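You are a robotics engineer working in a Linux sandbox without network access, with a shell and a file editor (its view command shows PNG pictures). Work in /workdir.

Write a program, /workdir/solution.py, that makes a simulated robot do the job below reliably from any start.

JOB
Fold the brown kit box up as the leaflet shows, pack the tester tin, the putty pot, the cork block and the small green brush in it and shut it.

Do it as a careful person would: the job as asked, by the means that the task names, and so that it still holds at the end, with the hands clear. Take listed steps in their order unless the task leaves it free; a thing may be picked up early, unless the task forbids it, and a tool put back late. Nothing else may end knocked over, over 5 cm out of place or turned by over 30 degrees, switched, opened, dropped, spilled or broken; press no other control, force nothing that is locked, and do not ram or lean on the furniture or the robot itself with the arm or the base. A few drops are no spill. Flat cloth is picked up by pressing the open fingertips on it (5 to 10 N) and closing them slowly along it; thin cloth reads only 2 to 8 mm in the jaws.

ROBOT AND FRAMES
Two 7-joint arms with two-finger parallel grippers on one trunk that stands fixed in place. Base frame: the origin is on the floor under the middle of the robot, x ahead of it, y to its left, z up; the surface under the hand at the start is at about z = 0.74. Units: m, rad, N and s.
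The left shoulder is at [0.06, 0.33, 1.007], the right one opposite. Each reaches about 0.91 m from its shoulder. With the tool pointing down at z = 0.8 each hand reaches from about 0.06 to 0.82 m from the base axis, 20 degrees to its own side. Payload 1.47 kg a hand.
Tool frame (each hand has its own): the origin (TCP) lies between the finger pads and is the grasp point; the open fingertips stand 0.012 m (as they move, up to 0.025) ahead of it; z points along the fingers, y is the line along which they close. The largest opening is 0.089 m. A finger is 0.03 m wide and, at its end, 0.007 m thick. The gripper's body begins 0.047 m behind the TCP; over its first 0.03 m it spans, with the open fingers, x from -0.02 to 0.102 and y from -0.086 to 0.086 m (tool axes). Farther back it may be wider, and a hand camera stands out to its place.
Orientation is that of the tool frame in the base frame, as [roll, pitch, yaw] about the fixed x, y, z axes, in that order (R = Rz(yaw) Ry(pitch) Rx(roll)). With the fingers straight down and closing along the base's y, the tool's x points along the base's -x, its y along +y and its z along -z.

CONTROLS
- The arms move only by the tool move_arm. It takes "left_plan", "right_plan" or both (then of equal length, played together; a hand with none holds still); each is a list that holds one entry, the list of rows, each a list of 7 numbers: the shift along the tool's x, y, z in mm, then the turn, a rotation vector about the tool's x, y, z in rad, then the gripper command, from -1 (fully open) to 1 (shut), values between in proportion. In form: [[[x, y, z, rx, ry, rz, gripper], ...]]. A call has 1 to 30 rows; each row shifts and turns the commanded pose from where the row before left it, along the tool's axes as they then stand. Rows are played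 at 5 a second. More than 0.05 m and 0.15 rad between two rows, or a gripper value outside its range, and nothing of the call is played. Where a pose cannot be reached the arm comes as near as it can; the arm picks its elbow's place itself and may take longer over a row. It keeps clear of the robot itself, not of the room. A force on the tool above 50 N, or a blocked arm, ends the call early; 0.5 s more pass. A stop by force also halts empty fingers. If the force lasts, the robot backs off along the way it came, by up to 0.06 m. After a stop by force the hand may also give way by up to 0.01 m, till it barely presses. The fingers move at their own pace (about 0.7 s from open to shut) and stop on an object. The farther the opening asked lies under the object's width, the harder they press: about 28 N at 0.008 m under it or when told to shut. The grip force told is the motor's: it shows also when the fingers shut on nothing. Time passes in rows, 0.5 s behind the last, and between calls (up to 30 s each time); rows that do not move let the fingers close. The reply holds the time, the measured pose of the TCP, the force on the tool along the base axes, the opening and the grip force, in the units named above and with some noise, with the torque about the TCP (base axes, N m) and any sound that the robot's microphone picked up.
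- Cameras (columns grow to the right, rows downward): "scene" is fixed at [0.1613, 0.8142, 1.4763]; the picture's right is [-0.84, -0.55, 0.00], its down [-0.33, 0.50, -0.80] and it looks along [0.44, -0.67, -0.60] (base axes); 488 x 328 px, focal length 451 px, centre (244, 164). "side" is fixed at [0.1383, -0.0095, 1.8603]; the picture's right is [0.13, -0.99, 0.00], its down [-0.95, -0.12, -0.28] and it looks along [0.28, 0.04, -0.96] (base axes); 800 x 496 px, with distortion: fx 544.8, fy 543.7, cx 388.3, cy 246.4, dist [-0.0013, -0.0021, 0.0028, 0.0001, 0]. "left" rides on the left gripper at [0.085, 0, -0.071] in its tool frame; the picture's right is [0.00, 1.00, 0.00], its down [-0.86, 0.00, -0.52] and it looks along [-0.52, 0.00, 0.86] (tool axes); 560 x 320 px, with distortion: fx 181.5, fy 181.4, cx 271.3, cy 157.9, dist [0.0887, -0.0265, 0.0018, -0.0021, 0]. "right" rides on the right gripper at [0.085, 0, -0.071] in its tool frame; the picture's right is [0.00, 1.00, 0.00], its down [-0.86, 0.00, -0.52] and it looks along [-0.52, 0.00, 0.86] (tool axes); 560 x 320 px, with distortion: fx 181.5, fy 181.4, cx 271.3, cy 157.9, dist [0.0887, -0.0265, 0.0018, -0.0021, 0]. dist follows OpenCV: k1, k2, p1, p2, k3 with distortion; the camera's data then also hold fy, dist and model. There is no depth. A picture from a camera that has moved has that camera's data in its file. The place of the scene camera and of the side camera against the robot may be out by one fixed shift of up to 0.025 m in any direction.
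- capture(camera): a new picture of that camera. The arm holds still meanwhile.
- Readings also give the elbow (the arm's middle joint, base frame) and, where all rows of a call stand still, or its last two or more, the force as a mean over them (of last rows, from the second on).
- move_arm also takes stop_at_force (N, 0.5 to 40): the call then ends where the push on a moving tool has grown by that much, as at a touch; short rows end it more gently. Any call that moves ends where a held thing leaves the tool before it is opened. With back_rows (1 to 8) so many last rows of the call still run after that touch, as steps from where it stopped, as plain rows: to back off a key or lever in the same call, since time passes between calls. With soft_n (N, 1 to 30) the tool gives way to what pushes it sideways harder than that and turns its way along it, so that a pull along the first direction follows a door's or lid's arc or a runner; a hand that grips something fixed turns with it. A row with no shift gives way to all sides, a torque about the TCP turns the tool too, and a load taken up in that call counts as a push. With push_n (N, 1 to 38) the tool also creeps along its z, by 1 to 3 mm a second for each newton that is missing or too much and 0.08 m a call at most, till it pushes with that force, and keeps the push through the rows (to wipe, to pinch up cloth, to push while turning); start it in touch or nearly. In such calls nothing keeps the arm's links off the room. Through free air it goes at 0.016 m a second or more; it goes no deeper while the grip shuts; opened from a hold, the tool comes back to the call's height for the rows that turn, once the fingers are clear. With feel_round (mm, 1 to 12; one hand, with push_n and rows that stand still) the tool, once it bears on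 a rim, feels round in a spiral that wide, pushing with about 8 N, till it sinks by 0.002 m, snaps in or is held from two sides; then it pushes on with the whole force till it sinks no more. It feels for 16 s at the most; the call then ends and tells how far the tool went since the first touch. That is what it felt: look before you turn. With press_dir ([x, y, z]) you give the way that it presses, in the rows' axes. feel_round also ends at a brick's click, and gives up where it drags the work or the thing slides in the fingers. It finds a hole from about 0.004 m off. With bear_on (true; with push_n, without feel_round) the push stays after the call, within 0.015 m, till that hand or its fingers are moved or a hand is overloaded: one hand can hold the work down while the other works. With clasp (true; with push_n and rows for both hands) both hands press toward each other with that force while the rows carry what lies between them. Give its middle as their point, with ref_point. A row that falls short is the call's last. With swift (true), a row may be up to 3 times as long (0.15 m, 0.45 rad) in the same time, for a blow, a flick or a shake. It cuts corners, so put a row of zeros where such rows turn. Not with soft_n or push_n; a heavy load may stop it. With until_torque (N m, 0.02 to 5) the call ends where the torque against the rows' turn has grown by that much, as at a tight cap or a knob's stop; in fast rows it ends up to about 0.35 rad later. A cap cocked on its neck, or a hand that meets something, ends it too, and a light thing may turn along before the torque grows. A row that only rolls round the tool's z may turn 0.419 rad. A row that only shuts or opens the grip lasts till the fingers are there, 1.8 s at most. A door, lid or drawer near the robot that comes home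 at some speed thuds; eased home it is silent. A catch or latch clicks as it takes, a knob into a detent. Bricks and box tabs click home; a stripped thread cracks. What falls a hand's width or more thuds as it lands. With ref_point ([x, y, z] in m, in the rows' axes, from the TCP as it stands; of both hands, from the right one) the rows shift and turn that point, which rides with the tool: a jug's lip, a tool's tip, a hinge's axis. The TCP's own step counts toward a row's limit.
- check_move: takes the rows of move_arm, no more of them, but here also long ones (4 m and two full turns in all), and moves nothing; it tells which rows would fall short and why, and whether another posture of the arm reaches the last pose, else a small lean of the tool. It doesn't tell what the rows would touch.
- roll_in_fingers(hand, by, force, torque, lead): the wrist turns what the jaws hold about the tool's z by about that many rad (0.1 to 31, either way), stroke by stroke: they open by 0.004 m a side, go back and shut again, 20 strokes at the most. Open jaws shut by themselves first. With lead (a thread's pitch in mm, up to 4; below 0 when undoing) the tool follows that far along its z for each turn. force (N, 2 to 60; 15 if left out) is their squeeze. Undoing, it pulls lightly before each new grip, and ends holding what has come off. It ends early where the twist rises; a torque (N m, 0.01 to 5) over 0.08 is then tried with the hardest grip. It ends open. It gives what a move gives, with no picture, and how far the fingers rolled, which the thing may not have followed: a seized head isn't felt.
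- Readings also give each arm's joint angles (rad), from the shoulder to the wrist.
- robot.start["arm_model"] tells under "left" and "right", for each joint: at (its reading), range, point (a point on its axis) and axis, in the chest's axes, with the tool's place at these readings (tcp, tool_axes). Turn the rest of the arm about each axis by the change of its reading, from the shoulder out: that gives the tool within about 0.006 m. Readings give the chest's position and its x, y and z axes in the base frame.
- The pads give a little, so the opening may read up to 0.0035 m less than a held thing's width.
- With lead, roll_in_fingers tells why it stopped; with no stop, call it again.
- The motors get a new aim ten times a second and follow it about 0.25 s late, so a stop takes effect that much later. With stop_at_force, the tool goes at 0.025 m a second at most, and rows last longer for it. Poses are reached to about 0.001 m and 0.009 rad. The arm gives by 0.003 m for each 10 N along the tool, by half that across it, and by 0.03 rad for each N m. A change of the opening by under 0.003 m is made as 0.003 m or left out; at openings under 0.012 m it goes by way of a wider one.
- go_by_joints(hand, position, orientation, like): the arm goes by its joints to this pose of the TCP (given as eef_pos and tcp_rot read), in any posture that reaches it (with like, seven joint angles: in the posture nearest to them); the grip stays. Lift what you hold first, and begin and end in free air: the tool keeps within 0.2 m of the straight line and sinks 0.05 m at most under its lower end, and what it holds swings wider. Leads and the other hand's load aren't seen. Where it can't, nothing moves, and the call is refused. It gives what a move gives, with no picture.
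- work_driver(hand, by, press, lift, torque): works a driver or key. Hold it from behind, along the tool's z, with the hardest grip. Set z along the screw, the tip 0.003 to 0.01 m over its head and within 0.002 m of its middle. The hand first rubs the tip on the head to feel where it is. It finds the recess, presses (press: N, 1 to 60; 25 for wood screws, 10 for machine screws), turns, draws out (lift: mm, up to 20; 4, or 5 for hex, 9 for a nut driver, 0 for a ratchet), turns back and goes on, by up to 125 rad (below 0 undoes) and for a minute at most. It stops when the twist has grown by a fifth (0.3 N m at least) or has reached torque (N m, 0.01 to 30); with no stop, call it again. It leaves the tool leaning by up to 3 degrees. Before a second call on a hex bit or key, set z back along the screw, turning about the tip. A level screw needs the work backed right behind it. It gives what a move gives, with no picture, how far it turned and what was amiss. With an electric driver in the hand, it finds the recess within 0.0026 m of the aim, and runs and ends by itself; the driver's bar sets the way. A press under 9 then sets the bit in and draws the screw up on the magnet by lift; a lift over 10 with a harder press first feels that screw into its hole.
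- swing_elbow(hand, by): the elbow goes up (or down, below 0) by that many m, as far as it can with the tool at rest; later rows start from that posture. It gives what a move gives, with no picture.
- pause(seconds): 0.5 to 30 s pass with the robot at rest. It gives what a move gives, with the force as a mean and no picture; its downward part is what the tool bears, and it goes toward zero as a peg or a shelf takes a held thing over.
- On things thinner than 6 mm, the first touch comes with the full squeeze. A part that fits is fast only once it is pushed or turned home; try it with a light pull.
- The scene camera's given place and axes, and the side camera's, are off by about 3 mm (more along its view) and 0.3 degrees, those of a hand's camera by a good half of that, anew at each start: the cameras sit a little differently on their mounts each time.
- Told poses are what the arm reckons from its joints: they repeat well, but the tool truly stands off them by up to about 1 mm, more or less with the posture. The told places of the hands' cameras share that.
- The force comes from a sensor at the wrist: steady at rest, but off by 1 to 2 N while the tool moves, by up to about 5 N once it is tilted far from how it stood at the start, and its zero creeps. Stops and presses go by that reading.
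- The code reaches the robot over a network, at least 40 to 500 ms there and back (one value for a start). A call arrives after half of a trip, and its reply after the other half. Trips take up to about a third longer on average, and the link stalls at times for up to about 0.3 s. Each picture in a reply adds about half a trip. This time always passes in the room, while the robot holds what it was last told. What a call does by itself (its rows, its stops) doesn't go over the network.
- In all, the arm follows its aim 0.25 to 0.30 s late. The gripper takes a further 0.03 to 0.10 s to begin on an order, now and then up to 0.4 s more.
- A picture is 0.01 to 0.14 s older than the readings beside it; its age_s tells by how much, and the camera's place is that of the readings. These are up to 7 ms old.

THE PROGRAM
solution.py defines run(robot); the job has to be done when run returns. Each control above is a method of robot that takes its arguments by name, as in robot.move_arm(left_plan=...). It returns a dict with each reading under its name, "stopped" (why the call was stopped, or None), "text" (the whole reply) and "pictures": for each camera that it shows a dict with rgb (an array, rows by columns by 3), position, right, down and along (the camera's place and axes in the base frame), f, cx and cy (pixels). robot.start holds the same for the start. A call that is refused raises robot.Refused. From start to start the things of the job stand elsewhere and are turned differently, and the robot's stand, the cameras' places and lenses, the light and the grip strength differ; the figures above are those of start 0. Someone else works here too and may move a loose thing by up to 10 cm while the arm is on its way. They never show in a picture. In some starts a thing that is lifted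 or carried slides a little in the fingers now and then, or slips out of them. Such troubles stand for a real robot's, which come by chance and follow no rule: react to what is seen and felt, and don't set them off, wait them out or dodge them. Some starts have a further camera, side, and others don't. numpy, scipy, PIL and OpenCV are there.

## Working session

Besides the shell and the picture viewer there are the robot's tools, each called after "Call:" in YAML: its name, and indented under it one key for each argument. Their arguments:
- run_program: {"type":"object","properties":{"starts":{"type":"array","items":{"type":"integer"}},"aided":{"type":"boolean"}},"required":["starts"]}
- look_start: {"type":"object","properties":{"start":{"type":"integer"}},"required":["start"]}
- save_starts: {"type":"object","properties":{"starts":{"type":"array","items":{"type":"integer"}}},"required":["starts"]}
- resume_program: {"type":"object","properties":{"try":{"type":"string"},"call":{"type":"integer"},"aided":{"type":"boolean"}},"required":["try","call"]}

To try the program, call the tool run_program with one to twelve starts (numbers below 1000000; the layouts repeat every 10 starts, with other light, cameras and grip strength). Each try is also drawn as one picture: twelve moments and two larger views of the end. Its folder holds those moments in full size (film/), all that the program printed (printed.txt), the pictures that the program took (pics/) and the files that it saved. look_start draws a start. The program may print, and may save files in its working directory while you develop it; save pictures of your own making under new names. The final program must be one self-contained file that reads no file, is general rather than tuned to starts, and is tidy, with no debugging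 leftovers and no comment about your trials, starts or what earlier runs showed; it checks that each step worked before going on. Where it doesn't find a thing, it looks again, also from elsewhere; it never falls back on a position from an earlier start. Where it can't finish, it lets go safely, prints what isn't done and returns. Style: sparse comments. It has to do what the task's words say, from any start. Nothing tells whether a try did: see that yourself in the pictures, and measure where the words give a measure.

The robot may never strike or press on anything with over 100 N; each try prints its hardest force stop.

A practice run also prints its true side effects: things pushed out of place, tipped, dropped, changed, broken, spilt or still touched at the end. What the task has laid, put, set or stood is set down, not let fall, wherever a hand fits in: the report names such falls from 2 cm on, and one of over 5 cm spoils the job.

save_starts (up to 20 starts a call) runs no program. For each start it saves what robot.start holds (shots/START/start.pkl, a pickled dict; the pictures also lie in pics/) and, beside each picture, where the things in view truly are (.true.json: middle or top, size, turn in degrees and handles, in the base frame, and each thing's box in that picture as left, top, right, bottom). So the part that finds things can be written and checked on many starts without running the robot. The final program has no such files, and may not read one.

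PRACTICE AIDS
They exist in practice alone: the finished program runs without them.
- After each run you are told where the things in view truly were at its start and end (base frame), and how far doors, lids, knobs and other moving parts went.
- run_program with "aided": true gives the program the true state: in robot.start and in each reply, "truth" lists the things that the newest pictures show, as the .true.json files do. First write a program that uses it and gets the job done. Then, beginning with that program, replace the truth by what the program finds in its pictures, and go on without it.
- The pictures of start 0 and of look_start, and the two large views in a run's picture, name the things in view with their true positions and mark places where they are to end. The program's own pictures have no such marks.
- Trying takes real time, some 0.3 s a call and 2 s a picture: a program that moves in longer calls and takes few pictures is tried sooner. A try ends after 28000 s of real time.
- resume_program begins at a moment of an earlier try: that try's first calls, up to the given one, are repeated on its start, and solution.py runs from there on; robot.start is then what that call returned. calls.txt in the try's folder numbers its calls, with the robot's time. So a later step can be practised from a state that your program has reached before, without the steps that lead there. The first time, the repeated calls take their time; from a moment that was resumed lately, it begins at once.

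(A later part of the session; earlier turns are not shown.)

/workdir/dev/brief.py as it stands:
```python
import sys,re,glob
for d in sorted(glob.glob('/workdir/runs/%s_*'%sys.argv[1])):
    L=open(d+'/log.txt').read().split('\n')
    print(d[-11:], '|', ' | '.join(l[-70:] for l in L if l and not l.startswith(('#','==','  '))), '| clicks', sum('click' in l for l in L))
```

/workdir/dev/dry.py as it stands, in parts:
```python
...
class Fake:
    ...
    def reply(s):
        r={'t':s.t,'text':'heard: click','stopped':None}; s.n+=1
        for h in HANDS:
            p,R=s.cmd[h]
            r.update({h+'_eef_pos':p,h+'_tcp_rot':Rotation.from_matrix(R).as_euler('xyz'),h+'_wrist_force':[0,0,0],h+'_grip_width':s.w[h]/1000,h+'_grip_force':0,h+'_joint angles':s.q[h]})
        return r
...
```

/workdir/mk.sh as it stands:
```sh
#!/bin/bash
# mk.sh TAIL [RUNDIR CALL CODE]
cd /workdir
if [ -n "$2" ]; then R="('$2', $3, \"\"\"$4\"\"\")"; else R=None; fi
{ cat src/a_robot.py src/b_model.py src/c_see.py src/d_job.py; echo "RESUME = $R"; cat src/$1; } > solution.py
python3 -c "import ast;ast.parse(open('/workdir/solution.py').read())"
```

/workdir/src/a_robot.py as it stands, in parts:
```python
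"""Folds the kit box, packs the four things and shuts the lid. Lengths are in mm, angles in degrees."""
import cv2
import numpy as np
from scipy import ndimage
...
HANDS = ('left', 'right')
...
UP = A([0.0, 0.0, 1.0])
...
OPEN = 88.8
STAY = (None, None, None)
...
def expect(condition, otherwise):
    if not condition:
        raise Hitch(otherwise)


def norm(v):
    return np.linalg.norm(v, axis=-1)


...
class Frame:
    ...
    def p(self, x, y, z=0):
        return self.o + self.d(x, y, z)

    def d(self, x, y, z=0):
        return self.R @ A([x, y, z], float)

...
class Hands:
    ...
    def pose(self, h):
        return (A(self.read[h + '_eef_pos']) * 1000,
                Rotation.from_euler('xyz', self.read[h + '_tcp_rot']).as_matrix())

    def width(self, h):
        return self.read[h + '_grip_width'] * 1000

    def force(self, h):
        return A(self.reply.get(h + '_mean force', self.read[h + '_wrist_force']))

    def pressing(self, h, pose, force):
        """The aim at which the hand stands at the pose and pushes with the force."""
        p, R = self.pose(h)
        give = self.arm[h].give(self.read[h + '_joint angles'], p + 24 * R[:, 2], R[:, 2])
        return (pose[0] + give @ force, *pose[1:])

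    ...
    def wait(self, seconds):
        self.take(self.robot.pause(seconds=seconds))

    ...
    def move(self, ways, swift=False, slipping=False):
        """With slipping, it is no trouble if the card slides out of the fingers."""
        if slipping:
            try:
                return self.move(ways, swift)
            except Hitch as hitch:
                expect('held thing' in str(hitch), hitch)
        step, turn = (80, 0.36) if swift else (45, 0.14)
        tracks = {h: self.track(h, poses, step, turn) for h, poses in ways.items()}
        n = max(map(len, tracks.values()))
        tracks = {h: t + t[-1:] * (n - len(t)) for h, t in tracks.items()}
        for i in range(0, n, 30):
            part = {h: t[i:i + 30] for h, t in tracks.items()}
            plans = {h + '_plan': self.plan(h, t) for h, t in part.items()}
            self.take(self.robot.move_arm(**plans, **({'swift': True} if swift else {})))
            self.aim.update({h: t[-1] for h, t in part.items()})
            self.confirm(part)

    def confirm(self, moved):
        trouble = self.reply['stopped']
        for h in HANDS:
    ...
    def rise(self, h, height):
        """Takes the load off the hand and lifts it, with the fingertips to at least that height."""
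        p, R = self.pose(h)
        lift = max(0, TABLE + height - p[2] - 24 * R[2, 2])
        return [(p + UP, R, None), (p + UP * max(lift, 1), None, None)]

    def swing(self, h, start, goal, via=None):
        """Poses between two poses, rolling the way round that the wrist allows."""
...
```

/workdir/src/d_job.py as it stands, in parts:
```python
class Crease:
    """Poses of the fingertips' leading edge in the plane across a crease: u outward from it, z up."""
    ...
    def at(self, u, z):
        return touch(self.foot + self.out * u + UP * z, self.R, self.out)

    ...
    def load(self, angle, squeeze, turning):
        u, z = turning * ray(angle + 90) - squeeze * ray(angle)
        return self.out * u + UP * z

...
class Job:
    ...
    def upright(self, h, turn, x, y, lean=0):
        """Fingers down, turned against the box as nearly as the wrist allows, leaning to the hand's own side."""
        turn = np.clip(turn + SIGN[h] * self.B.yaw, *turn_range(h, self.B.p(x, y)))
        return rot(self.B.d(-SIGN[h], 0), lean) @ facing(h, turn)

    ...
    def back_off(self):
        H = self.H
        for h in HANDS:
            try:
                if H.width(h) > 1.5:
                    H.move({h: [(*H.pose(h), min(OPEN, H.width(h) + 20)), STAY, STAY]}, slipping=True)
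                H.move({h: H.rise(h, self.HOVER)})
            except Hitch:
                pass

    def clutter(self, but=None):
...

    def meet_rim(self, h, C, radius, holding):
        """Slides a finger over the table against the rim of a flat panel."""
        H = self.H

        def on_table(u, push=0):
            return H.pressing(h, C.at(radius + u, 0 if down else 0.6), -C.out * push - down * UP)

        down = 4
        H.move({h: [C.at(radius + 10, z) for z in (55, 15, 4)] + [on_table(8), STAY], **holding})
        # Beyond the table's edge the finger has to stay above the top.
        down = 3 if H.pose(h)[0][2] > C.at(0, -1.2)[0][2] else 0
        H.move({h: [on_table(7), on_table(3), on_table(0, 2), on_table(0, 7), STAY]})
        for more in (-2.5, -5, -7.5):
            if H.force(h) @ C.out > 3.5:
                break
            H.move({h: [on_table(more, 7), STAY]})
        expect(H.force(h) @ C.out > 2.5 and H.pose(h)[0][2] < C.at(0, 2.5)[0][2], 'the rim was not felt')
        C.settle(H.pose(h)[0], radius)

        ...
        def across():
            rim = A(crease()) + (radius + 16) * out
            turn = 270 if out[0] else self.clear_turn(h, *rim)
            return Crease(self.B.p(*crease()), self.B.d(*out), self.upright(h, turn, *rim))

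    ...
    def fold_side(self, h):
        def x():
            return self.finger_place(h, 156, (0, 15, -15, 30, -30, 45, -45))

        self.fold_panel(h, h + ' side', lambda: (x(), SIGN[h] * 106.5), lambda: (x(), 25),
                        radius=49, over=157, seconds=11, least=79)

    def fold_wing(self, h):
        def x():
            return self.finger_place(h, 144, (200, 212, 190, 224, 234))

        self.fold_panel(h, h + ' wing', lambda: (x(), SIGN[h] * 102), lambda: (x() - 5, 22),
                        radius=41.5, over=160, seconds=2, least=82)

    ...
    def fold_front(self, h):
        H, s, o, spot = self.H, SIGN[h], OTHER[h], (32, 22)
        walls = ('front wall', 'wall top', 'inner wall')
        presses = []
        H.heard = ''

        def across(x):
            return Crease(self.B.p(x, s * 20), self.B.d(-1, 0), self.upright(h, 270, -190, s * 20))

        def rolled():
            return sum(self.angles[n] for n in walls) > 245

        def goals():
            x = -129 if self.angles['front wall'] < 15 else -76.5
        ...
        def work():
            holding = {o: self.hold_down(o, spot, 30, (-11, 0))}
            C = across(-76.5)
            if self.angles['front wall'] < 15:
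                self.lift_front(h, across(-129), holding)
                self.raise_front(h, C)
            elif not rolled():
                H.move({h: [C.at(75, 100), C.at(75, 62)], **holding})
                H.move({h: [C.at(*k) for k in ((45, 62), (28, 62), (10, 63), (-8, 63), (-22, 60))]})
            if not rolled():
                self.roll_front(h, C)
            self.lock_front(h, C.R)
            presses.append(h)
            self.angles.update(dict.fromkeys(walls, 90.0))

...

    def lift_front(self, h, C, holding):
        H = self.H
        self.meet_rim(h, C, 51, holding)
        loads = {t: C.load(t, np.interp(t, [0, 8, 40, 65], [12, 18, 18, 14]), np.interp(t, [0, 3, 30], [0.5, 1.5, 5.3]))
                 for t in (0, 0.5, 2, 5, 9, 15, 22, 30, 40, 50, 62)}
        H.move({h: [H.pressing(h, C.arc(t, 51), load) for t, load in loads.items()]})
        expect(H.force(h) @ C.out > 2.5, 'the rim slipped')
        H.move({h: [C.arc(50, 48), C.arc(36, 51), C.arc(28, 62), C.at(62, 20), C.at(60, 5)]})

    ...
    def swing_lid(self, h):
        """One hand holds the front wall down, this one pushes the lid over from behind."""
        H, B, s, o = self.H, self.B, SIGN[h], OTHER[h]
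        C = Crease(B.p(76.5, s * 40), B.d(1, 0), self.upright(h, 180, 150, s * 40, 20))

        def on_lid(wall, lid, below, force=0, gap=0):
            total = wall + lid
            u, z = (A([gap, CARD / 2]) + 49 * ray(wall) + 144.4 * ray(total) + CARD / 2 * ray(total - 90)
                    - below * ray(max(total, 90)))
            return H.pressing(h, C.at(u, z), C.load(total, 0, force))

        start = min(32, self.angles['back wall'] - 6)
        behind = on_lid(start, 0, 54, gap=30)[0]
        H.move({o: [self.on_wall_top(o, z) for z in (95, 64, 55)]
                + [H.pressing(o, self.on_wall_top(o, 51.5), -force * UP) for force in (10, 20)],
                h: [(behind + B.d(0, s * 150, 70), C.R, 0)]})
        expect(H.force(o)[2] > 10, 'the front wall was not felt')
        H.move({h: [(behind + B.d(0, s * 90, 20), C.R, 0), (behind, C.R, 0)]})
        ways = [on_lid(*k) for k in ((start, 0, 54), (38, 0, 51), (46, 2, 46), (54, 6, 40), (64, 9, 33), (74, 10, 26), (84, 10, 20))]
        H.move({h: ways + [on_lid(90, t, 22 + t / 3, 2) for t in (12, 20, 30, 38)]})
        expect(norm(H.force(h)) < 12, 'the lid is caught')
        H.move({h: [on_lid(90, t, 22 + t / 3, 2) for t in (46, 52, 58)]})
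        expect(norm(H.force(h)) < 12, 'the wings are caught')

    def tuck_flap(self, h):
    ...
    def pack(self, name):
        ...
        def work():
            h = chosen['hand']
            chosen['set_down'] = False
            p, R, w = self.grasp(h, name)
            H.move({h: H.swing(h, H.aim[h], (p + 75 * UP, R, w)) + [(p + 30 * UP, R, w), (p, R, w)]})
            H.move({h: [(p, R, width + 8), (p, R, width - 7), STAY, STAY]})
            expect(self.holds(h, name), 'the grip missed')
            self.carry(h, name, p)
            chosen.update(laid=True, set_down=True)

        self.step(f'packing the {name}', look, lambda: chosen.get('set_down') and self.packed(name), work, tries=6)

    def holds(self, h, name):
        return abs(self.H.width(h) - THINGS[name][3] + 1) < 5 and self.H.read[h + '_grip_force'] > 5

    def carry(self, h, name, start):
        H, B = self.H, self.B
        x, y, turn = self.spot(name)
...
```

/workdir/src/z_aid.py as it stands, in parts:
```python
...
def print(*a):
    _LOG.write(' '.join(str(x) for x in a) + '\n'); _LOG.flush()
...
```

```bash
cd /workdir && cp -r src src_046 && python3 - <<'EOF'
import re
def sub(path, old, new):
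    s = open(path).read()
    assert s.count(old) == 1, (path, old, s.count(old))
    open(path, 'w').write(s.replace(old, new))
R, J = 'src/a_robot.py', 'src/d_job.py'
sub(R, """            self.aim.update({h: t[-1] for h, t in part.items()})
            self.confirm(part)
""", """            self.aim.update({h: t[-1] for h, t in part.items()})
            if swift and not self.reply['stopped'] and any(norm(self.pose(h)[0] - self.aim[h][0]) > 2.5 for h in part):
                self.wait(0.7)
            self.confirm(part)
""")
sub(J, """        H = self.H
        for h in HANDS:
            try:
                if H.width(h) > 1.5:
                    H.move({h: [(*H.pose(h), min(OPEN, H.width(h) + 20)), STAY, STAY]}, slipping=True)
                H.move({h: H.rise(h, self.HOVER)})
            except Hitch:
                pass
""", """        \"\"\"Takes the load off both hands, lets go and lifts them.\"\"\"
        H = self.H
        openings = {h: min(OPEN, H.width(h) + 20) if H.width(h) > 1.5 else None for h in HANDS}
        with suppress(Hitch):
            H.move({h: [(*H.pose(h), openings[h]), STAY, STAY] for h in HANDS}, slipping=True)
        for _ in range(2):
            with suppress(Hitch):
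                return H.move({h: H.rise(h, self.HOVER) for h in HANDS})
""")
sub(R, "import cv2\n", "from contextlib import suppress\n\nimport cv2\n")
sub(J, '''    def meet_rim(self, h, C, radius, holding):
        """Slides a finger over the table against the rim of a flat panel."""
        H = self.H

        def on_table(u, push=0):
            return H.pressing(h, C.at(radius + u, 0 if down else 0.6), -C.out * push - down * UP)

        down = 4
        H.move({h: [C.at(radius + 10, z) for z in (55, 15, 4)] + [on_table(8), STAY], **holding})
        # Beyond the table's edge the finger has to stay above the top.
        down = 3 if H.pose(h)[0][2] > C.at(0, -1.2)[0][2] else 0
        H.move({h: [on_table(7), on_table(3), on_table(0, 2), on_table(0, 7), STAY]})
''', '''    def meet_rim(self, h, C, radius, holding, down=3):
        """Slides a finger against the rim of a flat panel, bearing on the table with that force."""
        H = self.H

        def on_table(u, push=0):
            return H.pressing(h, C.at(radius + u, 0 if down else 0.4), -C.out * push - down * UP)

        H.move({h: [C.at(radius + 10, z) for z in (55, 15, 4)]
                + [on_table(*k) for k in ((8,), (8,), (7,), (3,), (0, 2), (0, 7))] + [STAY], **holding})
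''')
sub(J, """        presses = []
        H.heard = ''
""", """        lifts, presses = [], []
        H.heard = ''
""")
sub(J, """                self.lift_front(h, across(-129), holding)
""", """                # Where the rim lies at the table's edge, a finger that bears down gets caught.
                lifts.append(3 if len(lifts) % 2 == 0 else 0)
                self.lift_front(h, across(-129), holding, lifts[-1])
""")
sub(J, """    def lift_front(self, h, C, holding):
        H = self.H
        self.meet_rim(h, C, 51, holding)
""", """    def lift_front(self, h, C, holding, down):
        H = self.H
        self.meet_rim(h, C, 51, holding, down)
""")
sub(J, "radius=49, over=157, seconds=11, least=79", "radius=49, over=157, seconds=10, least=79")
sub(J, "radius=41.5, over=160, seconds=2, least=82", "radius=41.5, over=160, seconds=8, least=86")
sub(J, "C = Crease(B.p(76.5, s * 40), B.d(1, 0), self.upright(h, 180, 150, s * 40, 20))", "C = Crease(B.p(76.5, s * 55), B.d(1, 0), self.upright(h, 180, 150, s * 55, 20))")
sub(J, "behind = on_lid(start, 0, 54, gap=30)[0]", "behind = on_lid(start, 0, 54, gap=16)[0]")
sub(J, "h: [(behind + B.d(0, s * 150, 70), C.R, 0)]})", "h: [(behind + B.d(0, s * 135, 70), C.R, 0)]})")
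sub(J, "H.move({h: [(behind + B.d(0, s * 90, 20), C.R, 0), (behind, C.R, 0)]})", "H.move({h: [(behind + B.d(0, s * 80, 15), C.R, 0), (behind, C.R, 0)]})")
sub(J, """        H.move({h: ways + [on_lid(90, t, 22 + t / 3, 2) for t in (12, 20, 30, 38)]})
        expect(norm(H.force(h)) < 12, 'the lid is caught')
        H.move({h: [on_lid(90, t, 22 + t / 3, 2) for t in (46, 52, 58)]})
        expect(norm(H.force(h)) < 12, 'the wings are caught')
""", """        for angles in ((12, 20, 30, 38), (43, 47), (52, 58)):
            H.move({h: ways + [on_lid(90, t, 22 + t / 3, 2) for t in angles]})
            expect(norm(H.force(h)) < 12, 'the lid is caught')
            ways = []
""")
sub(J, """            self.carry(h, name, p)
            chosen.update(laid=True, set_down=True)
""", """            try:
                self.carry(h, name, p)
            except Hitch:
                if self.holds(h, name):
                    up = H.rise(h, 72)
                    H.move({h: up + H.swing(h, (up[-1][0], up[0][1]), (p + 68 * UP, R, None))
                            + [(p + z * UP, R, None) for z in (20, 1)]})
                raise
            chosen.update(laid=True, set_down=True)
""")
EOF
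./mk.sh z_aid.py && python3 dev/dry.py 3,5,7,8 2>&1 | tail -20; sed -n 1,200p dev/lib.py; cat dev/mont.py | head -40
```

```text
Traceback (most recent call last):
  File "/workdir/dev/dry.py", line 85, in <module>
    for lay in [int(a) for a in sys.argv[1:] if a!='-v']:
                ~~~^^^
ValueError: invalid literal for int() with base 10: '3,5,7,8'
import pickle,glob,sys,os
for f in ('a_robot','b_model','c_see','d_job'): exec(compile(open('/workdir/src/%s.py'%f).read(),f,'exec'))
np.set_printoptions(precision=1,suppress=True,linewidth=190)
TRUE = {'right lid wing': 'right wing', 'left lid wing': 'left wing', 'lid flap': 'flap'}
def load(run):
    """-> start, list of (call, camera, View, rgb, truth dict, readings)"""
    d=pickle.load(open(glob.glob('/workdir/runs/%s/tape.pkl'%run)[0],'rb')); s,it=d[:2]
    read=dict(s); seen={}; out=[]
    def absorb(r):
        for t in r.get('truth',[]):
            n=t['name'].replace('brown kit box ',''); seen[TRUE.get(n,n)]=t
    absorb(s)
    for i,(n,k,r) in enumerate(it):
        read.update(r); absorb(r)
        if n=='capture' and k['camera'] in HANDS:
            hands=[(A(read[h+'_eef_pos'])*1000,Rotation.from_euler('xyz',read[h+'_tcp_rot']).as_matrix(),read[h+'_grip_width']*1000) for h in HANDS]
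            p=r['pictures'][k['camera']]
            out.append((i+1,k['camera'],View(p,hands),p['rgb'],dict(seen)))
    return s,out,(d[2] if len(d)>2 else None)
def tframe(seen,n='brown kit box'):
    t=seen[n]; return Frame(t['centre'][0]*1000,t['centre'][1]*1000,wrap(t['yaw']+(90 if n=='brown kit box' else 0)))
import sys, glob, cv2, numpy as np, os
# mont.py RUN [filter] [cols] [width] [from] [to]
run=sorted(glob.glob('/workdir/runs/%03d_*'%int(sys.argv[1])))[0]
flt=sys.argv[2] if len(sys.argv)>2 else ''
cols=int(sys.argv[3]) if len(sys.argv)>3 else 3
W=int(sys.argv[4]) if len(sys.argv)>4 else 560
fs=[f for f in sorted(glob.glob(run+'/pics/*.png'),key=lambda f:int(os.path.basename(f).split('_')[0])) if any(k in os.path.basename(f) for k in flt.split(',')) and not os.path.basename(f).startswith('000')]
a=int(sys.argv[5]) if len(sys.argv)>5 else 0
b=int(sys.argv[6]) if len(sys.argv)>6 else None
fs=fs[a:b]
H=int(W*0.6)
ims=[]
for f in fs:
    im=cv2.imread(f); k=min(W/im.shape[1],H/im.shape[0])
    im=(255*(im/255.)**0.75).astype(np.uint8)
    im=cv2.resize(im,None,fx=k,fy=k,interpolation=cv2.INTER_CUBIC)
    c=np.zeros((H,W,3),np.uint8); c[:im.shape[0],:im.shape[1]]=im[:H,:W]
    cv2.putText(c,os.path.basename(f)[:-4],(4,16),0,.55,(0,255,255),2); ims.append(c)
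while len(ims)%cols: ims.append(ims[0]*0)
cv2.imwrite('/workdir/tmp/m.png',np.vstack([np.hstack(ims[i:i+cols]) for i in range(0,len(ims),cols)]))
print(len(fs))
```

```bash
cd /workdir && python3 dev/dry.py 3 5 7 8 2>&1 | tail -20
```

```text
layout 3 [458.  37.  13.]
  folding the flap        21s j7  0.83  1.93 err   0 hh   8 leaf 184 item  74 j6 0.4 j4 1.0 j135 0.8 wr 381  bend:180 row 12/13
  shutting the lid        44s j7 -2.22  2.11 err  10 hh  11 leaf 328 item  17 j6 -0.1 j4 0.3 j135 2.6 wr 302  move:246 row 0/5
  end [470.   7.  -2.] [-1.5  0.4  2.1  2.7 -1.2  0.4 -1.5] [ 0.3  0.1 -0.1  2.2  0.5  0.9 -0.1]
layout 5 [484.  -2.  22.]
  folding the flap        21s j7  0.82  1.95 err   0 hh   8 leaf 205 item  85 j6 0.6 j4 1.0 j135 0.7 wr 381  bend:180 row 12/13
  shutting the lid        44s j7 -2.13  1.96 err   0 hh  11 leaf 364 item  17 j6 -0.2 j4 0.8 j135 2.5 wr 276  move:246 row 0/5
  end [470. -42.  -2.] [-1.4  0.2  2.2  2.6 -0.9  0.3 -1.5] [ 0.5  0.1 -0.5  2.2  0.5  0.9 -0.2]
layout 7 [544.  -8. -15.]
  folding the flap        21s j7  0.77  2.12 err   0 hh   6 leaf 215 item  70 j6 0.5 j4 1.0 j135 0.6 wr 381  bend:180 row 12/13
  shutting the lid        44s j7 -2.45  2.03 err   0 hh  11 leaf 387 item  17 j6 -0.1 j4 0.5 j135 2.5 wr 258  move:246 row 0/5
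  end [470.  -8.  -2.] [ 0.  -0.3  0.8  2.7  0.2  0.1 -2.4] [ 0.7  0.1 -0.6  2.2  0.5  0.9 -0.2]
layout 8 [ 519. -129.    1.]
  folding the flap        21s j7  0.75  1.90 err   0 hh   8 leaf 103 item 128 j6 0.5 j4 1.0 j135 0.5 wr 380  bend:180 row 12/13
  raising the back wall   22s j7 -1.95 -1.31 err   2 hh  65 leaf 190 item  75 j6 -0.7 j4 1.1 j135 2.2 wr 424  
  shutting the lid        44s j7 -2.17  1.88 err   0 hh  11 leaf 268 item  17 j6 -0.2 j4 0.8 j135 2.5 wr 275  move:246 row 0/5
  end [470. -49.  -2.] [-1.2  0.2  2.   2.5 -1.   0.3 -1.5] [ 0.9  0.1 -0.9  2.2  0.5  1.  -0.2]
```

Call:
run_program:
  starts: [3,5,7,8]
  aided: true

```text
start 3: the program ran to its end; ended at 493 s after 245 calls; force stops 2, the hardest at 50 N; side effects: none; picture: runs/047_start3/film.png
truly, at the start (base frame, m): brown kit box middle [0.458, 0.037, 0.741], turned -77.0 degrees; tester tin middle [0.407, 0.314, 0.751], turned 87.0 degrees; brown kit box inside top [0.46, 0.037, 0.743], turned -77.0 degrees; putty pot middle [0.403, -0.27, 0.751], turned -74.0 degrees; cork block middle [0.527, 0.262, 0.75], turned -27.0 degrees; small green brush middle [0.545, -0.224, 0.748], turned -113.0 degrees; brown kit box right front ear middle [0.387, -0.113, 0.741], turned to -0.0 degrees (shut 90.0, open 0.0); brown kit box right side middle [0.487, -0.091, 0.741], turned to 0.0 degrees (shut 90.0, open 0.0); brown kit box left back ear middle [0.528, 0.187, 0.741], turned to 0.0 degrees (shut 90.0, open 0.0); brown kit box left side middle [0.43, 0.165, 0.741], turned to 0.0 degrees (shut 90.0, open 0.0); brown kit box right back ear middle [0.585, -0.069, 0.741], turned to 0.0 degrees (shut 90.0, open 0.0); brown kit box front wall middle [0.36, 0.015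, 0.741], turned to -0.0 degrees (shut 90.0, open 0.0); brown kit box wall top middle [0.332, 0.009, 0.741], turned to -0.0 degrees (shut 90.0, open 0.0); brown kit box left lid wing middle [0.627, 0.199, 0.741], turned to 0.0 degrees (shut 90.0, open 0.0); brown kit box left front ear middle [0.33, 0.142, 0.741], turned to -0.0 degrees (shut 90.0, open 0.0); brown kit box inner wall middle [0.306, 0.003, 0.741], turned to -0.0 degrees (shut 90.0, open 0.0)
truly, at the end (base frame, m): brown kit box middle [0.465, 0.009, 0.741], turned -94.0 degrees; tester tin middle [0.463, 0.072, 0.754], turned 56.0 degrees; brown kit box inside top [0.467, 0.009, 0.743], turned -94.0 degrees; putty pot middle [0.458, -0.059, 0.754], turned -42.0 degrees; cork block middle [0.449, 0.005, 0.753], turned -3.0 degrees; brown kit box wall top middle [0.392, 0.013, 0.791], turned to 88.4 degrees (shut 90.0, open 0.0); brown kit box front wall middle [0.389, 0.014, 0.766], turned to 89.4 degrees (shut 90.0, open 0.0); brown kit box lid flap middle [0.4, 0.013, 0.768], turned to 86.2 degrees (shut 90.0, open 0.0); brown kit box inner wall middle [0.396, 0.013, 0.767], turned to 90.7 degrees (shut 90.0, open 0.0); brown kit box left front ear middle [0.397, 0.09, 0.765], turned to 89.6 degrees (shut 90.0, open 0.0); brown kit box lid middle [0.472, 0.008, 0.789], turned to 93.5 degrees (shut 90.0, open 0.0); brown kit box right front ear middle [0.387, -0.063, 0.765], turned to 89.6 degrees (shut 90.0, open 0.0); brown kit box left lid wing middle [0.476, 0.109, 0.771], turned to 94.2 degrees (shut 90.0, open 0.0); brown kit box left side middle [0.472, 0.115, 0.766], turned to 91.5 degrees (shut 90.0, open 0.0); brown kit box right lid wing middle [0.463, -0.092, 0.77], turned to 93.7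 degrees (shut 90.0, open 0.0); brown kit box right side middle [0.459, -0.097, 0.766], turned to 91.5 degrees (shut 90.0, open 0.0)
truly, parts that move: brown kit box right front ear turns from 90 (shut) to 0 (open) degrees: -0 at the start, -55.6 to 168.5 on the way, 89.6 at the end; brown kit box right side turns from 90 (shut) to 0 (open) degrees: 0 at the start, 0 to 153.7 on the way, 91.5 at the end; brown kit box left back ear turns from 90 (shut) to 0 (open) degrees: 0 at the start, -54.4 to 168.9 on the way, 90.8 at the end; brown kit box left side turns from 90 (shut) to 0 (open) degrees: 0 at the start, 0 to 153.4 on the way, 91.5 at the end; brown kit box right back ear turns from 90 (shut) to 0 (open) degrees: 0 at the start, -55.5 to 169.1 on the way, 89.5 at the end; brown kit box front wall turns from 90 (shut) to 0 (open) degrees: -0 at the start, -0 to 90.7 on the way, 89.4 at the end; brown kit box wall top turns from 90 (shut) to 0 (open) degrees: -0 at the start, -0 to 98.7 on the way, 88.4 at the end; brown kit box left lid wing turns from 90 (shut) to 0 (open) degrees: 0 at the start, 0 to 159.3 on the way, 94.2 at the end

start 5: the program ran to its end; ended at 445 s after 253 calls; force stops 1, the hardest at 352 N; side effects: none; picture: runs/047_start5/film.png
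truly, at the start (base frame, m): brown kit box middle [0.484, -0.002, 0.741], turned -68.0 degrees; tester tin middle [0.465, 0.282, 0.751], turned -77.0 degrees; brown kit box inside top [0.485, -0.002, 0.743], turned -68.0 degrees; putty pot middle [0.401, -0.246, 0.751], turned 61.0 degrees; cork block middle [0.551, 0.32, 0.75], turned -103.0 degrees; small green brush middle [0.565, -0.309, 0.748], turned 25.0 degrees; brown kit box left back ear middle [0.527, 0.157, 0.741], turned to 0.0 degrees (shut 90.0, open 0.0); brown kit box left side middle [0.434, 0.119, 0.741], turned to 0.0 degrees (shut 90.0, open 0.0); brown kit box left lid wing middle [0.623, 0.185, 0.741], turned to 0.0 degrees (shut 90.0, open 0.0); brown kit box left front ear middle [0.339, 0.08, 0.741], turned to -0.0 degrees (shut 90.0, open 0.0); brown kit box back wall middle [0.577, 0.036, 0.741], turned to -0.0 degrees (shut 90.0, open 0.0); brown kit box right front ear middle [0.438, -0.163, 0.741], turned to -0.0 degrees (shut 90.0, open 0.0); brown kit box lid middle [0.666, 0.072, 0.741], turned to 0.0 degrees (shut 90.0, open 0.0); brown kit box front wall middle [0.39, -0.041, 0.741], turned to -0.0 degrees (shut 90.0, open 0.0); brown kit box right side middle [0.533, -0.124, 0.741], turned to 0.0 degrees (shut 90.0, open 0.0); brown kit box wall top middle [0.364, -0.051, 0.741], turned to -0.0 degrees (shut 90.0, open 0.0)
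truly, at the end (base frame, m): brown kit box middle [0.468, -0.034, 0.741], turned -91.0 degrees; tester tin middle [0.463, 0.031, 0.754], turned -115.0 degrees; brown kit box inside top [0.47, -0.034, 0.743], turned -91.0 degrees; putty pot middle [0.462, -0.101, 0.754], turned 95.0 degrees; small green brush middle [0.516, -0.034, 0.751], turned 89.0 degrees; brown kit box wall top middle [0.395, -0.033, 0.791], turned to 89.7 degrees (shut 90.0, open 0.0); brown kit box front wall middle [0.391, -0.033, 0.766], turned to 89.4 degrees (shut 90.0, open 0.0); brown kit box lid flap middle [0.403, -0.033, 0.768], turned to 86.1 degrees (shut 90.0, open 0.0); brown kit box inner wall middle [0.399, -0.033, 0.766], turned to 89.5 degrees (shut 90.0, open 0.0); brown kit box left front ear middle [0.396, 0.044, 0.765], turned to 89.6 degrees (shut 90.0, open 0.0); brown kit box lid middle [0.475, -0.034, 0.789], turned to 93.6 degrees (shut 90.0, open 0.0); brown kit box right front ear middle [0.394, -0.11, 0.766], turned to 89.6 degrees (shut 90.0, open 0.0); brown kit box left lid wing middle [0.474, 0.066, 0.77], turned to 94.7 degrees (shut 90.0, open 0.0); brown kit box left side middle [0.47, 0.072, 0.766], turned to 91.1 degrees (shut 90.0, open 0.0); brown kit box right lid wing middle [0.471, -0.134, 0.77], turned to 96.2 degrees (shut 90.0, open 0.0); brown kit box right side middle [0.467, -0.14, 0.766], turned to 91.0 degrees (shut 90.0, open 0.0)
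truly, parts that move: brown kit box left back ear turns from 90 (shut) to 0 (open) degrees: 0 at the start, -51.9 to 169.3 on the way, 91.5 at the end; brown kit box left side turns from 90 (shut) to 0 (open) degrees: 0 at the start, 0 to 152.7 on the way, 91.1 at the end; brown kit box left lid wing turns from 90 (shut) to 0 (open) degrees: 0 at the start, 0 to 160.4 on the way, 94.7 at the end; brown kit box left front ear turns from 90 (shut) to 0 (open) degrees: -0 at the start, -51.9 to 167.3 on the way, 89.6 at the end; brown kit box back wall turns from 90 (shut) to 0 (open) degrees: -0 at the start, -1 to 90.5 on the way, 87.5 at the end; brown kit box right front ear turns from 90 (shut) to 0 (open) degrees: -0 at the start, -52.1 to 166.8 on the way, 89.6 at the end; brown kit box lid turns from 90 (shut) to 0 (open) degrees: 0 at the start, 0 to 93.6 on the way, 93.6 at the end; brown kit box front wall turns from 90 (shut) to 0 (open) degrees: -0 at the start, -0 to 90.6 on the way, 89.4 at the end

start 7: the program ran to its end; ended at 515 s after 226 calls; force stops 0; side effects: none; picture: runs/047_start7/film.png
truly, at the start (base frame, m): brown kit box middle [0.544, -0.008, 0.741], turned -105.0 degrees; tester tin middle [0.483, 0.263, 0.751], turned -143.0 degrees; brown kit box inside top [0.546, -0.009, 0.743], turned -105.0 degrees; putty pot middle [0.445, -0.198, 0.751], turned 122.0 degrees; cork block middle [0.601, 0.247, 0.75], turned 68.0 degrees; small green brush middle [0.568, -0.262, 0.748], turned 72.0 degrees; brown kit box left side middle [0.578, 0.118, 0.741], turned to 0.0 degrees (shut 90.0, open 0.0); brown kit box left front ear middle [0.479, 0.145, 0.741], turned to -0.0 degrees (shut 90.0, open 0.0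); brown kit box left back ear middle [0.675, 0.092, 0.741], turned to 0.0 degrees (shut 90.0, open 0.0); brown kit box right front ear middle [0.412, -0.109, 0.741], turned to -0.0 degrees (shut 90.0, open 0.0); brown kit box right side middle [0.51, -0.135, 0.741], turned to 0.0 degrees (shut 90.0, open 0.0); box leaflet middle [0.862, 0.454, 0.873], turned -97.0 degrees; brown kit box right back ear middle [0.608, -0.161, 0.741], turned to 0.0 degrees (shut 90.0, open 0.0); brown kit box front wall middle [0.446, 0.018, 0.741], turned to -0.0 degrees (shut 90.0, open 0.0); brown kit box left lid wing middle [0.769, 0.057, 0.741], turned to 0.0 degrees (shut 90.0, open 0.0); brown kit box wall top middle [0.419, 0.025, 0.741], turned to -0.0 degrees (shut 90.0, open 0.0)
truly, at the end (base frame, m): brown kit box middle [0.465, -0.004, 0.741], turned -92.0 degrees; tester tin middle [0.462, 0.062, 0.754], turned 179.0 degrees; brown kit box inside top [0.467, -0.004, 0.743], turned -92.0 degrees; putty pot middle [0.457, -0.07, 0.754], turned 146.0 degrees; cork block middle [0.449, -0.005, 0.753], turned 178.0 degrees; small green brush middle [0.514, -0.006, 0.751], turned 88.0 degrees; brown kit box wall top middle [0.392, -0.002, 0.791], turned to 89.9 degrees (shut 90.0, open 0.0); brown kit box lid flap middle [0.4, -0.002, 0.769], turned to 86.5 degrees (shut 90.0, open 0.0); brown kit box front wall middle [0.388, -0.002, 0.766], turned to 89.4 degrees (shut 90.0, open 0.0); brown kit box inner wall middle [0.396, -0.002, 0.766], turned to 89.3 degrees (shut 90.0, open 0.0); brown kit box left front ear middle [0.394, 0.075, 0.766], turned to 89.6 degrees (shut 90.0, open 0.0); brown kit box lid middle [0.472, -0.004, 0.79], turned to 93.2 degrees (shut 90.0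, open 0.0); brown kit box right front ear middle [0.389, -0.078, 0.765], turned to 89.6 degrees (shut 90.0, open 0.0); brown kit box left lid wing middle [0.473, 0.096, 0.771], turned to 94.3 degrees (shut 90.0, open 0.0); brown kit box left side middle [0.469, 0.102, 0.766], turned to 90.9 degrees (shut 90.0, open 0.0); brown kit box right lid wing middle [0.466, -0.105, 0.771], turned to 92.9 degrees (shut 90.0, open 0.0)
truly, parts that move: brown kit box left side turns from 90 (shut) to 0 (open) degrees: 0 at the start, 0 to 152.3 on the way, 90.9 at the end; brown kit box left front ear turns from 90 (shut) to 0 (open) degrees: -0 at the start, -50.7 to 165.4 on the way, 89.6 at the end; brown kit box left back ear turns from 90 (shut) to 0 (open) degrees: 0 at the start, -50.6 to 165.8 on the way, 89.5 at the end; brown kit box right front ear turns from 90 (shut) to 0 (open) degrees: -0 at the start, -52.1 to 163.5 on the way, 89.6 at the end; brown kit box right side turns from 90 (shut) to 0 (open) degrees: 0 at the start, 0 to 152.7 on the way, 91.2 at the end; brown kit box right back ear turns from 90 (shut) to 0 (open) degrees: 0 at the start, -52 to 167.3 on the way, 89.5 at the end; brown kit box front wall turns from 90 (shut) to 0 (open) degrees: -0 at the start, -0 to 90.7 on the way, 89.4 at the end; brown kit box left lid wing turns from 90 (shut) to 0 (open) degrees: 0 at the start, 0 to 159.6 on the way, 94.3 at the end

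start 8: the program ran to its end; ended at 529 s after 239 calls; force stops 0; side effects: none; picture: runs/047_start8/film.png
truly, at the start (base frame, m): brown kit box middle [0.519, -0.129, 0.741], turned -89.0 degrees; tester tin middle [0.36, 0.149, 0.751], turned -139.0 degrees; brown kit box inside top [0.521, -0.129, 0.743], turned -89.0 degrees; putty pot middle [0.341, -0.325, 0.751], turned -12.0 degrees; cork block middle [0.511, 0.165, 0.75], turned -37.0 degrees; small green brush middle [0.476, -0.387, 0.748], turned 41.0 degrees; brown kit box right front ear middle [0.419, -0.262, 0.741], turned to -0.0 degrees (shut 90.0, open 0.0); brown kit box right side middle [0.522, -0.261, 0.741], turned to 0.0 degrees (shut 90.0, open 0.0); brown kit box front wall middle [0.418, -0.131, 0.741], turned to -0.0 degrees (shut 90.0, open 0.0); brown kit box wall top middle [0.39, -0.132, 0.741], turned to -0.0 degrees (shut 90.0, open 0.0); brown kit box inner wall middle [0.363, -0.132, 0.741], turned to -0.0 degrees (shut 90.0, open 0.0); brown kit box right back ear middle [0.623, -0.258, 0.741], turned to 0.0 degrees (shut 90.0, open 0.0); brown kit box left front ear middle [0.415, 0.0, 0.741], turned to -0.0 degrees (shut 90.0, open 0.0); brown kit box left side middle [0.517, 0.002, 0.741], turned to 0.0 degrees (shut 90.0, open 0.0); brown kit box back wall middle [0.621, -0.128, 0.741], turned to -0.0 degrees (shut 90.0, open 0.0); brown kit box right lid wing middle [0.722, -0.246, 0.741], turned to 0.0 degrees (shut 90.0, open 0.0)
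truly, at the end (base frame, m): brown kit box middle [0.468, -0.038, 0.741], turned -92.0 degrees; tester tin middle [0.464, 0.026, 0.754], turned -169.0 degrees; brown kit box inside top [0.47, -0.038, 0.743], turned -92.0 degrees; cork block middle [0.449, -0.041, 0.753], turned -3.0 degrees; small green brush middle [0.515, -0.042, 0.751], turned 87.0 degrees; brown kit box wall top middle [0.395, -0.035, 0.791], turned to 87.2 degrees (shut 90.0, open 0.0); brown kit box front wall middle [0.392, -0.035, 0.766], turned to 89.4 degrees (shut 90.0, open 0.0); brown kit box lid flap middle [0.403, -0.036, 0.768], turned to 86.3 degrees (shut 90.0, open 0.0); brown kit box inner wall middle [0.399, -0.036, 0.767], turned to 92.0 degrees (shut 90.0, open 0.0); brown kit box left front ear middle [0.398, 0.042, 0.766], turned to 89.6 degrees (shut 90.0, open 0.0); brown kit box lid middle [0.475, -0.039, 0.789], turned to 93.4 degrees (shut 90.0, open 0.0); brown kit box right front ear middle [0.392, -0.112, 0.765], turned to 89.6 degrees (shut 90.0, open 0.0); brown kit box left lid wing middle [0.477, 0.062, 0.771], turned to 94.0 degrees (shut 90.0, open 0.0); brown kit box left side middle [0.472, 0.068, 0.766], turned to 90.2 degrees (shut 90.0, open 0.0); brown kit box right lid wing middle [0.469, -0.139, 0.771], turned to 93.9 degrees (shut 90.0, open 0.0); brown kit box right side middle [0.464, -0.144, 0.766], turned to 91.4 degrees (shut 90.0, open 0.0)
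truly, parts that move: brown kit box right front ear turns from 90 (shut) to 0 (open) degrees: -0 at the start, -56.9 to 165.8 on the way, 89.6 at the end; brown kit box right side turns from 90 (shut) to 0 (open) degrees: 0 at the start, 0 to 154.1 on the way, 91.4 at the end; brown kit box front wall turns from 90 (shut) to 0 (open) degrees: -0 at the start, -0 to 90.6 on the way, 89.4 at the end; brown kit box wall top turns from 90 (shut) to 0 (open) degrees: -0 at the start, -0 to 98 on the way, 87.2 at the end; brown kit box inner wall turns from 90 (shut) to 0 (open) degrees: -0 at the start, -0 to 108.7 on the way, 92 at the end; brown kit box right back ear turns from 90 (shut) to 0 (open) degrees: 0 at the start, -56.8 to 166.7 on the way, 89.5 at the end; brown kit box left front ear turns from 90 (shut) to 0 (open) degrees: -0 at the start, -41 to 166 on the way, 89.6 at the end; brown kit box left side turns from 90 (shut) to 0 (open) degrees: 0 at the start, 0 to 149.8 on the way, 90.2 at the end
```

```bash
cd /workdir && python3 dev/brief.py 047; for s in 3 5 7 8; do echo "--- $s"; grep -n -v -E '^(#|  look|==)' runs/047_start$s/log.txt | cut -c1-200; grep -n -i -E 'stop|force' runs/047_start$s/log.txt | cut -c1-330; done
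```

```text
/047_start3 | s are from after the stop); the commanded pose is now the measured one | rolling the front wall into its slots: the rim was not felt | s are from after the stop); the commanded pose is now the measured one | DONE | clicks 1
/047_start5 | folding the right wing: the left hand fell short | folding the right wing: the left hand fell short | e held thing left the tool; the commanded pose is now the measured one | DONE | clicks 1
/047_start7 | DONE | clicks 1
/047_start8 | folding the right ears: the left hand fell short | packing the putty pot: the grip missed | DONE | clicks 1
--- 3
47:rolling the front wall into its slots: stopped in row 11 (left hand): the force on the tool passed its limit at 50 N (the readings are from after the stop); the commanded pose is now the measured o
57:rolling the front wall into its slots: the rim was not felt
184:shutting the lid: stopped in row 4 (left hand): the force on the tool passed its limit at 50 N (the readings are from after the stop); the commanded pose is now the measured one
208:DONE
46:#59 131 meet_rim L[-185.6,11.7,2.3] F[1.0,0.7,5.8] R[31.7,-23.1,4.9] F[-2.5,-1.3,3.7] stopped in row 11 (left hand): the force on the tool passed its limit at 50 N (the reading
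47:rolling the front wall into its slots: stopped in row 11 (left hand): the force on the tool passed its limit at 50 N (the readings are from after the stop); the commanded pose is now the measured one
183:#218 435 swing_lid R[272.5,-64.2,50.8] F[-0.7,-0.0,0.0] box(4,3,2) stopped in row 4 (left hand): the force on the tool passed its limit at 50 N (the readings
184:shutting the lid: stopped in row 4 (left hand): the force on the tool passed its limit at 50 N (the readings are from after the stop); the commanded pose is now the measured one
201:#236 471 tuck_flap L[-93.4,13.2,91.4] F[0.4,-0.3,-0.1] box(-5,2,-1) stopped in row 3 (right hand): the held thing left the tool; the commanded pose is now the
--- 5
87:folding the right wing: the left hand fell short
91:folding the right wing: the left hand fell short
161:packing the cork block: stopped in row 16 (left hand): the held thing left the tool; the commanded pose is now the measured one
210:DONE
160:#196 358 carry L[-10.9,181.3,73.6] F[0.4,0.2,0.0] w35 stopped in row 16 (left hand): the held thing left the tool; the commanded pose is now the
161:packing the cork block: stopped in row 16 (left hand): the held thing left the tool; the commanded pose is now the measured one
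203:#244 427 tuck_flap L[-94.3,13.6,84.1] F[0.4,0.1,0.4] lid=85 box(-3,3,0) stopped in row 3 (right hand): the held thing left the tool; the commanded pose is now the
--- 7
183:DONE
176:#217 492 tuck_flap L[-94.1,13.0,82.1] F[-0.6,0.1,-0.1] flap=91 lid=86 box(-6,4,-1) stopped in row 3 (right hand): the held thing left the tool; the commanded pose is now the
--- 8
30:folding the right ears: the left hand fell short
138:packing the putty pot: the grip missed
198:DONE
191:#230 506 tuck_flap L[-89.5,13.6,92.0] F[0.6,-1.6,-0.1] lid=86 box(-3,4,0) stopped in row 4 (right hand): the held thing left the tool; the commanded pose is now the
```

```bash
cd /workdir && sed -n 80,100p runs/047_start5/log.txt | cut -c1-260; ls runs/047_start5; grep -n -i -E 'force|stop' runs/047_start5/calls.txt | head; sed -n 1,30p runs/047_start5/printed.txt | cut -c1-200; python3 - <<'EOF'
import pickle,numpy as np
d=pickle.load(open('/workdir/runs/047_start5/tape.pkl','rb'))
for i,(n,k,r) in enumerate(d[1]):
    if r['stopped'] or 'stops so far' in r['text'] and (i==0 or [l for l in r['text'].split('\n') if l.startswith('stops so far')]!=[l for l in d[1][i-1][2]['text'].split('\n') if l.startswith('stops so far')]):
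        print(i+1,n,r['stopped'],[l for l in r['text'].split('\n') if l.startswith('stops so far')])
EOF
```

```text
== folding the right wing
#101 186 travel L[195.1,75.7,117.7] F[-0.0,0.2,0.3] R[199.6,-158.9,113.4] F[-0.5,-0.0,0.5] 
  look [380. -83.  -2.] {'rw': 0}
#104 188 meet_rim L[194.8,22.6,3.3] F[-3.3,12.3,34.0] R[198.6,-149.3,0.0] F[-1.5,-7.6,5.3] 
#105 191 bend R[198.3,-138.6,25.7] F[1.2,-12.3,4.9] rw=40 
#106 195 bend R[199.1,-76.1,14.3] F[0.4,-0.8,3.8] rw=159 
#108 197 bend R[198.7,-120.2,55.6] F[-0.4,-0.1,0.5] rw=85 box(-45,-14,5) 
folding the right wing: the left hand fell short
#109 199 back_off L[194.4,12.9,4.5] F[-1.0,0.9,4.0] R[198.2,-118.9,56.9] F[-0.5,-0.1,0.6] box(-45,-14,5) 
#110 200 back_off L[194.0,14.2,112.2] F[-0.1,0.2,0.0] R[197.3,-118.4,115.0] F[-0.4,-0.1,0.6] box(-45,-14,5) 
#112 204 travel L[-10.4,274.0,232.3] F[0.4,0.2,0.3] R[3.9,-107.2,235.8] F[-0.6,-0.1,0.7] box(-45,-14,5) 
folding the right wing: the left hand fell short
#113 205 back_off L[-10.4,274.0,232.3] F[0.4,0.2,0.3] R[3.9,-107.2,235.9] F[-0.5,-0.1,0.7] box(-45,-14,5) 
#114 206 back_off L[-10.4,274.0,233.5] F[0.4,-0.2,0.4] R[3.9,-107.2,237.0] F[-0.3,-0.1,0.7] box(-45,-14,5) 
#115 207 travel L[-9.4,273.3,235.8] F[0.2,0.1,0.1] R[3.8,-107.1,236.0] F[-0.4,-0.0,0.7] box(-45,-14,5) 
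#116 210 travel L[194.7,75.8,118.2] F[0.1,0.2,0.1] R[199.9,-158.7,115.6] F[-0.1,0.1,1.3] box(-45,-14,5) 
  look [335. -95.   3.] {'rw': 85}
#119 212 travel L[195.8,76.0,117.1] F[-0.2,0.3,0.1] R[200.4,-158.9,115.0] F[-0.3,-0.2,0.8] 
  look [335. -95.   3.] {'rw': 85}
#122 214 bend L[195.3,22.5,3.4] F[-3.6,12.5,35.7] R[199.7,-119.4,40.5] F[-0.5,-0.1,0.7] 
#123 216 bend R[199.3,-74.1,11.6] F[1.2,-1.0,3.4] rw=165 
calls.txt
film
film.png
log.txt
pics
printed.txt
solution.py
tape.pkl
107 pause stopped (left hand): the force on the tool passed its limit at 352 N (the readings are from after the stop); the commanded pose is now the measured one ['stops so far: 1, the hardest at 352 N']
119 move_arm None ['stops so far: 1, the hardest at 352 N']
122 move_arm None ['stops so far: 1, the hardest at 352 N']
129 move_arm None ['stops so far: 1, the hardest at 352 N']
132 move_arm None ['stops so far: 1, the hardest at 352 N']
140 move_arm None ['stops so far: 1, the hardest at 352 N']
143 move_arm None ['stops so far: 1, the hardest at 352 N']
148 move_arm None ['stops so far: 1, the hardest at 352 N']
154 move_arm None ['stops so far: 1, the hardest at 352 N']
163 move_arm None ['stops so far: 1, the hardest at 352 N']
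169 move_arm None ['stops so far: 1, the hardest at 352 N']
178 move_arm None ['stops so far: 1, the hardest at 352 N']
181 move_arm None ['stops so far: 1, the hardest at 352 N']
190 move_arm None ['stops so far: 1, the hardest at 352 N']
193 move_arm None ['stops so far: 1, the hardest at 352 N']
196 move_arm stopped in row 16 (left hand): the held thing left the tool; the commanded pose is now the measured one ['stops so far: 1, the hardest at 352 N']
203 move_arm None ['stops so far: 1, the hardest at 352 N']
206 move_arm None ['stops so far: 1, the hardest at 352 N']
215 move_arm None ['stops so far: 1, the hardest at 352 N']
218 move_arm None ['stops so far: 1, the hardest at 352 N']
227 move_arm None ['stops so far: 1, the hardest at 352 N']
233 move_arm None ['stops so far: 1, the hardest at 352 N']
244 move_arm stopped in row 3 (right hand): the held thing left the tool; the commanded pose is now the measured one ['stops so far: 1, the hardest at 352 N']
```

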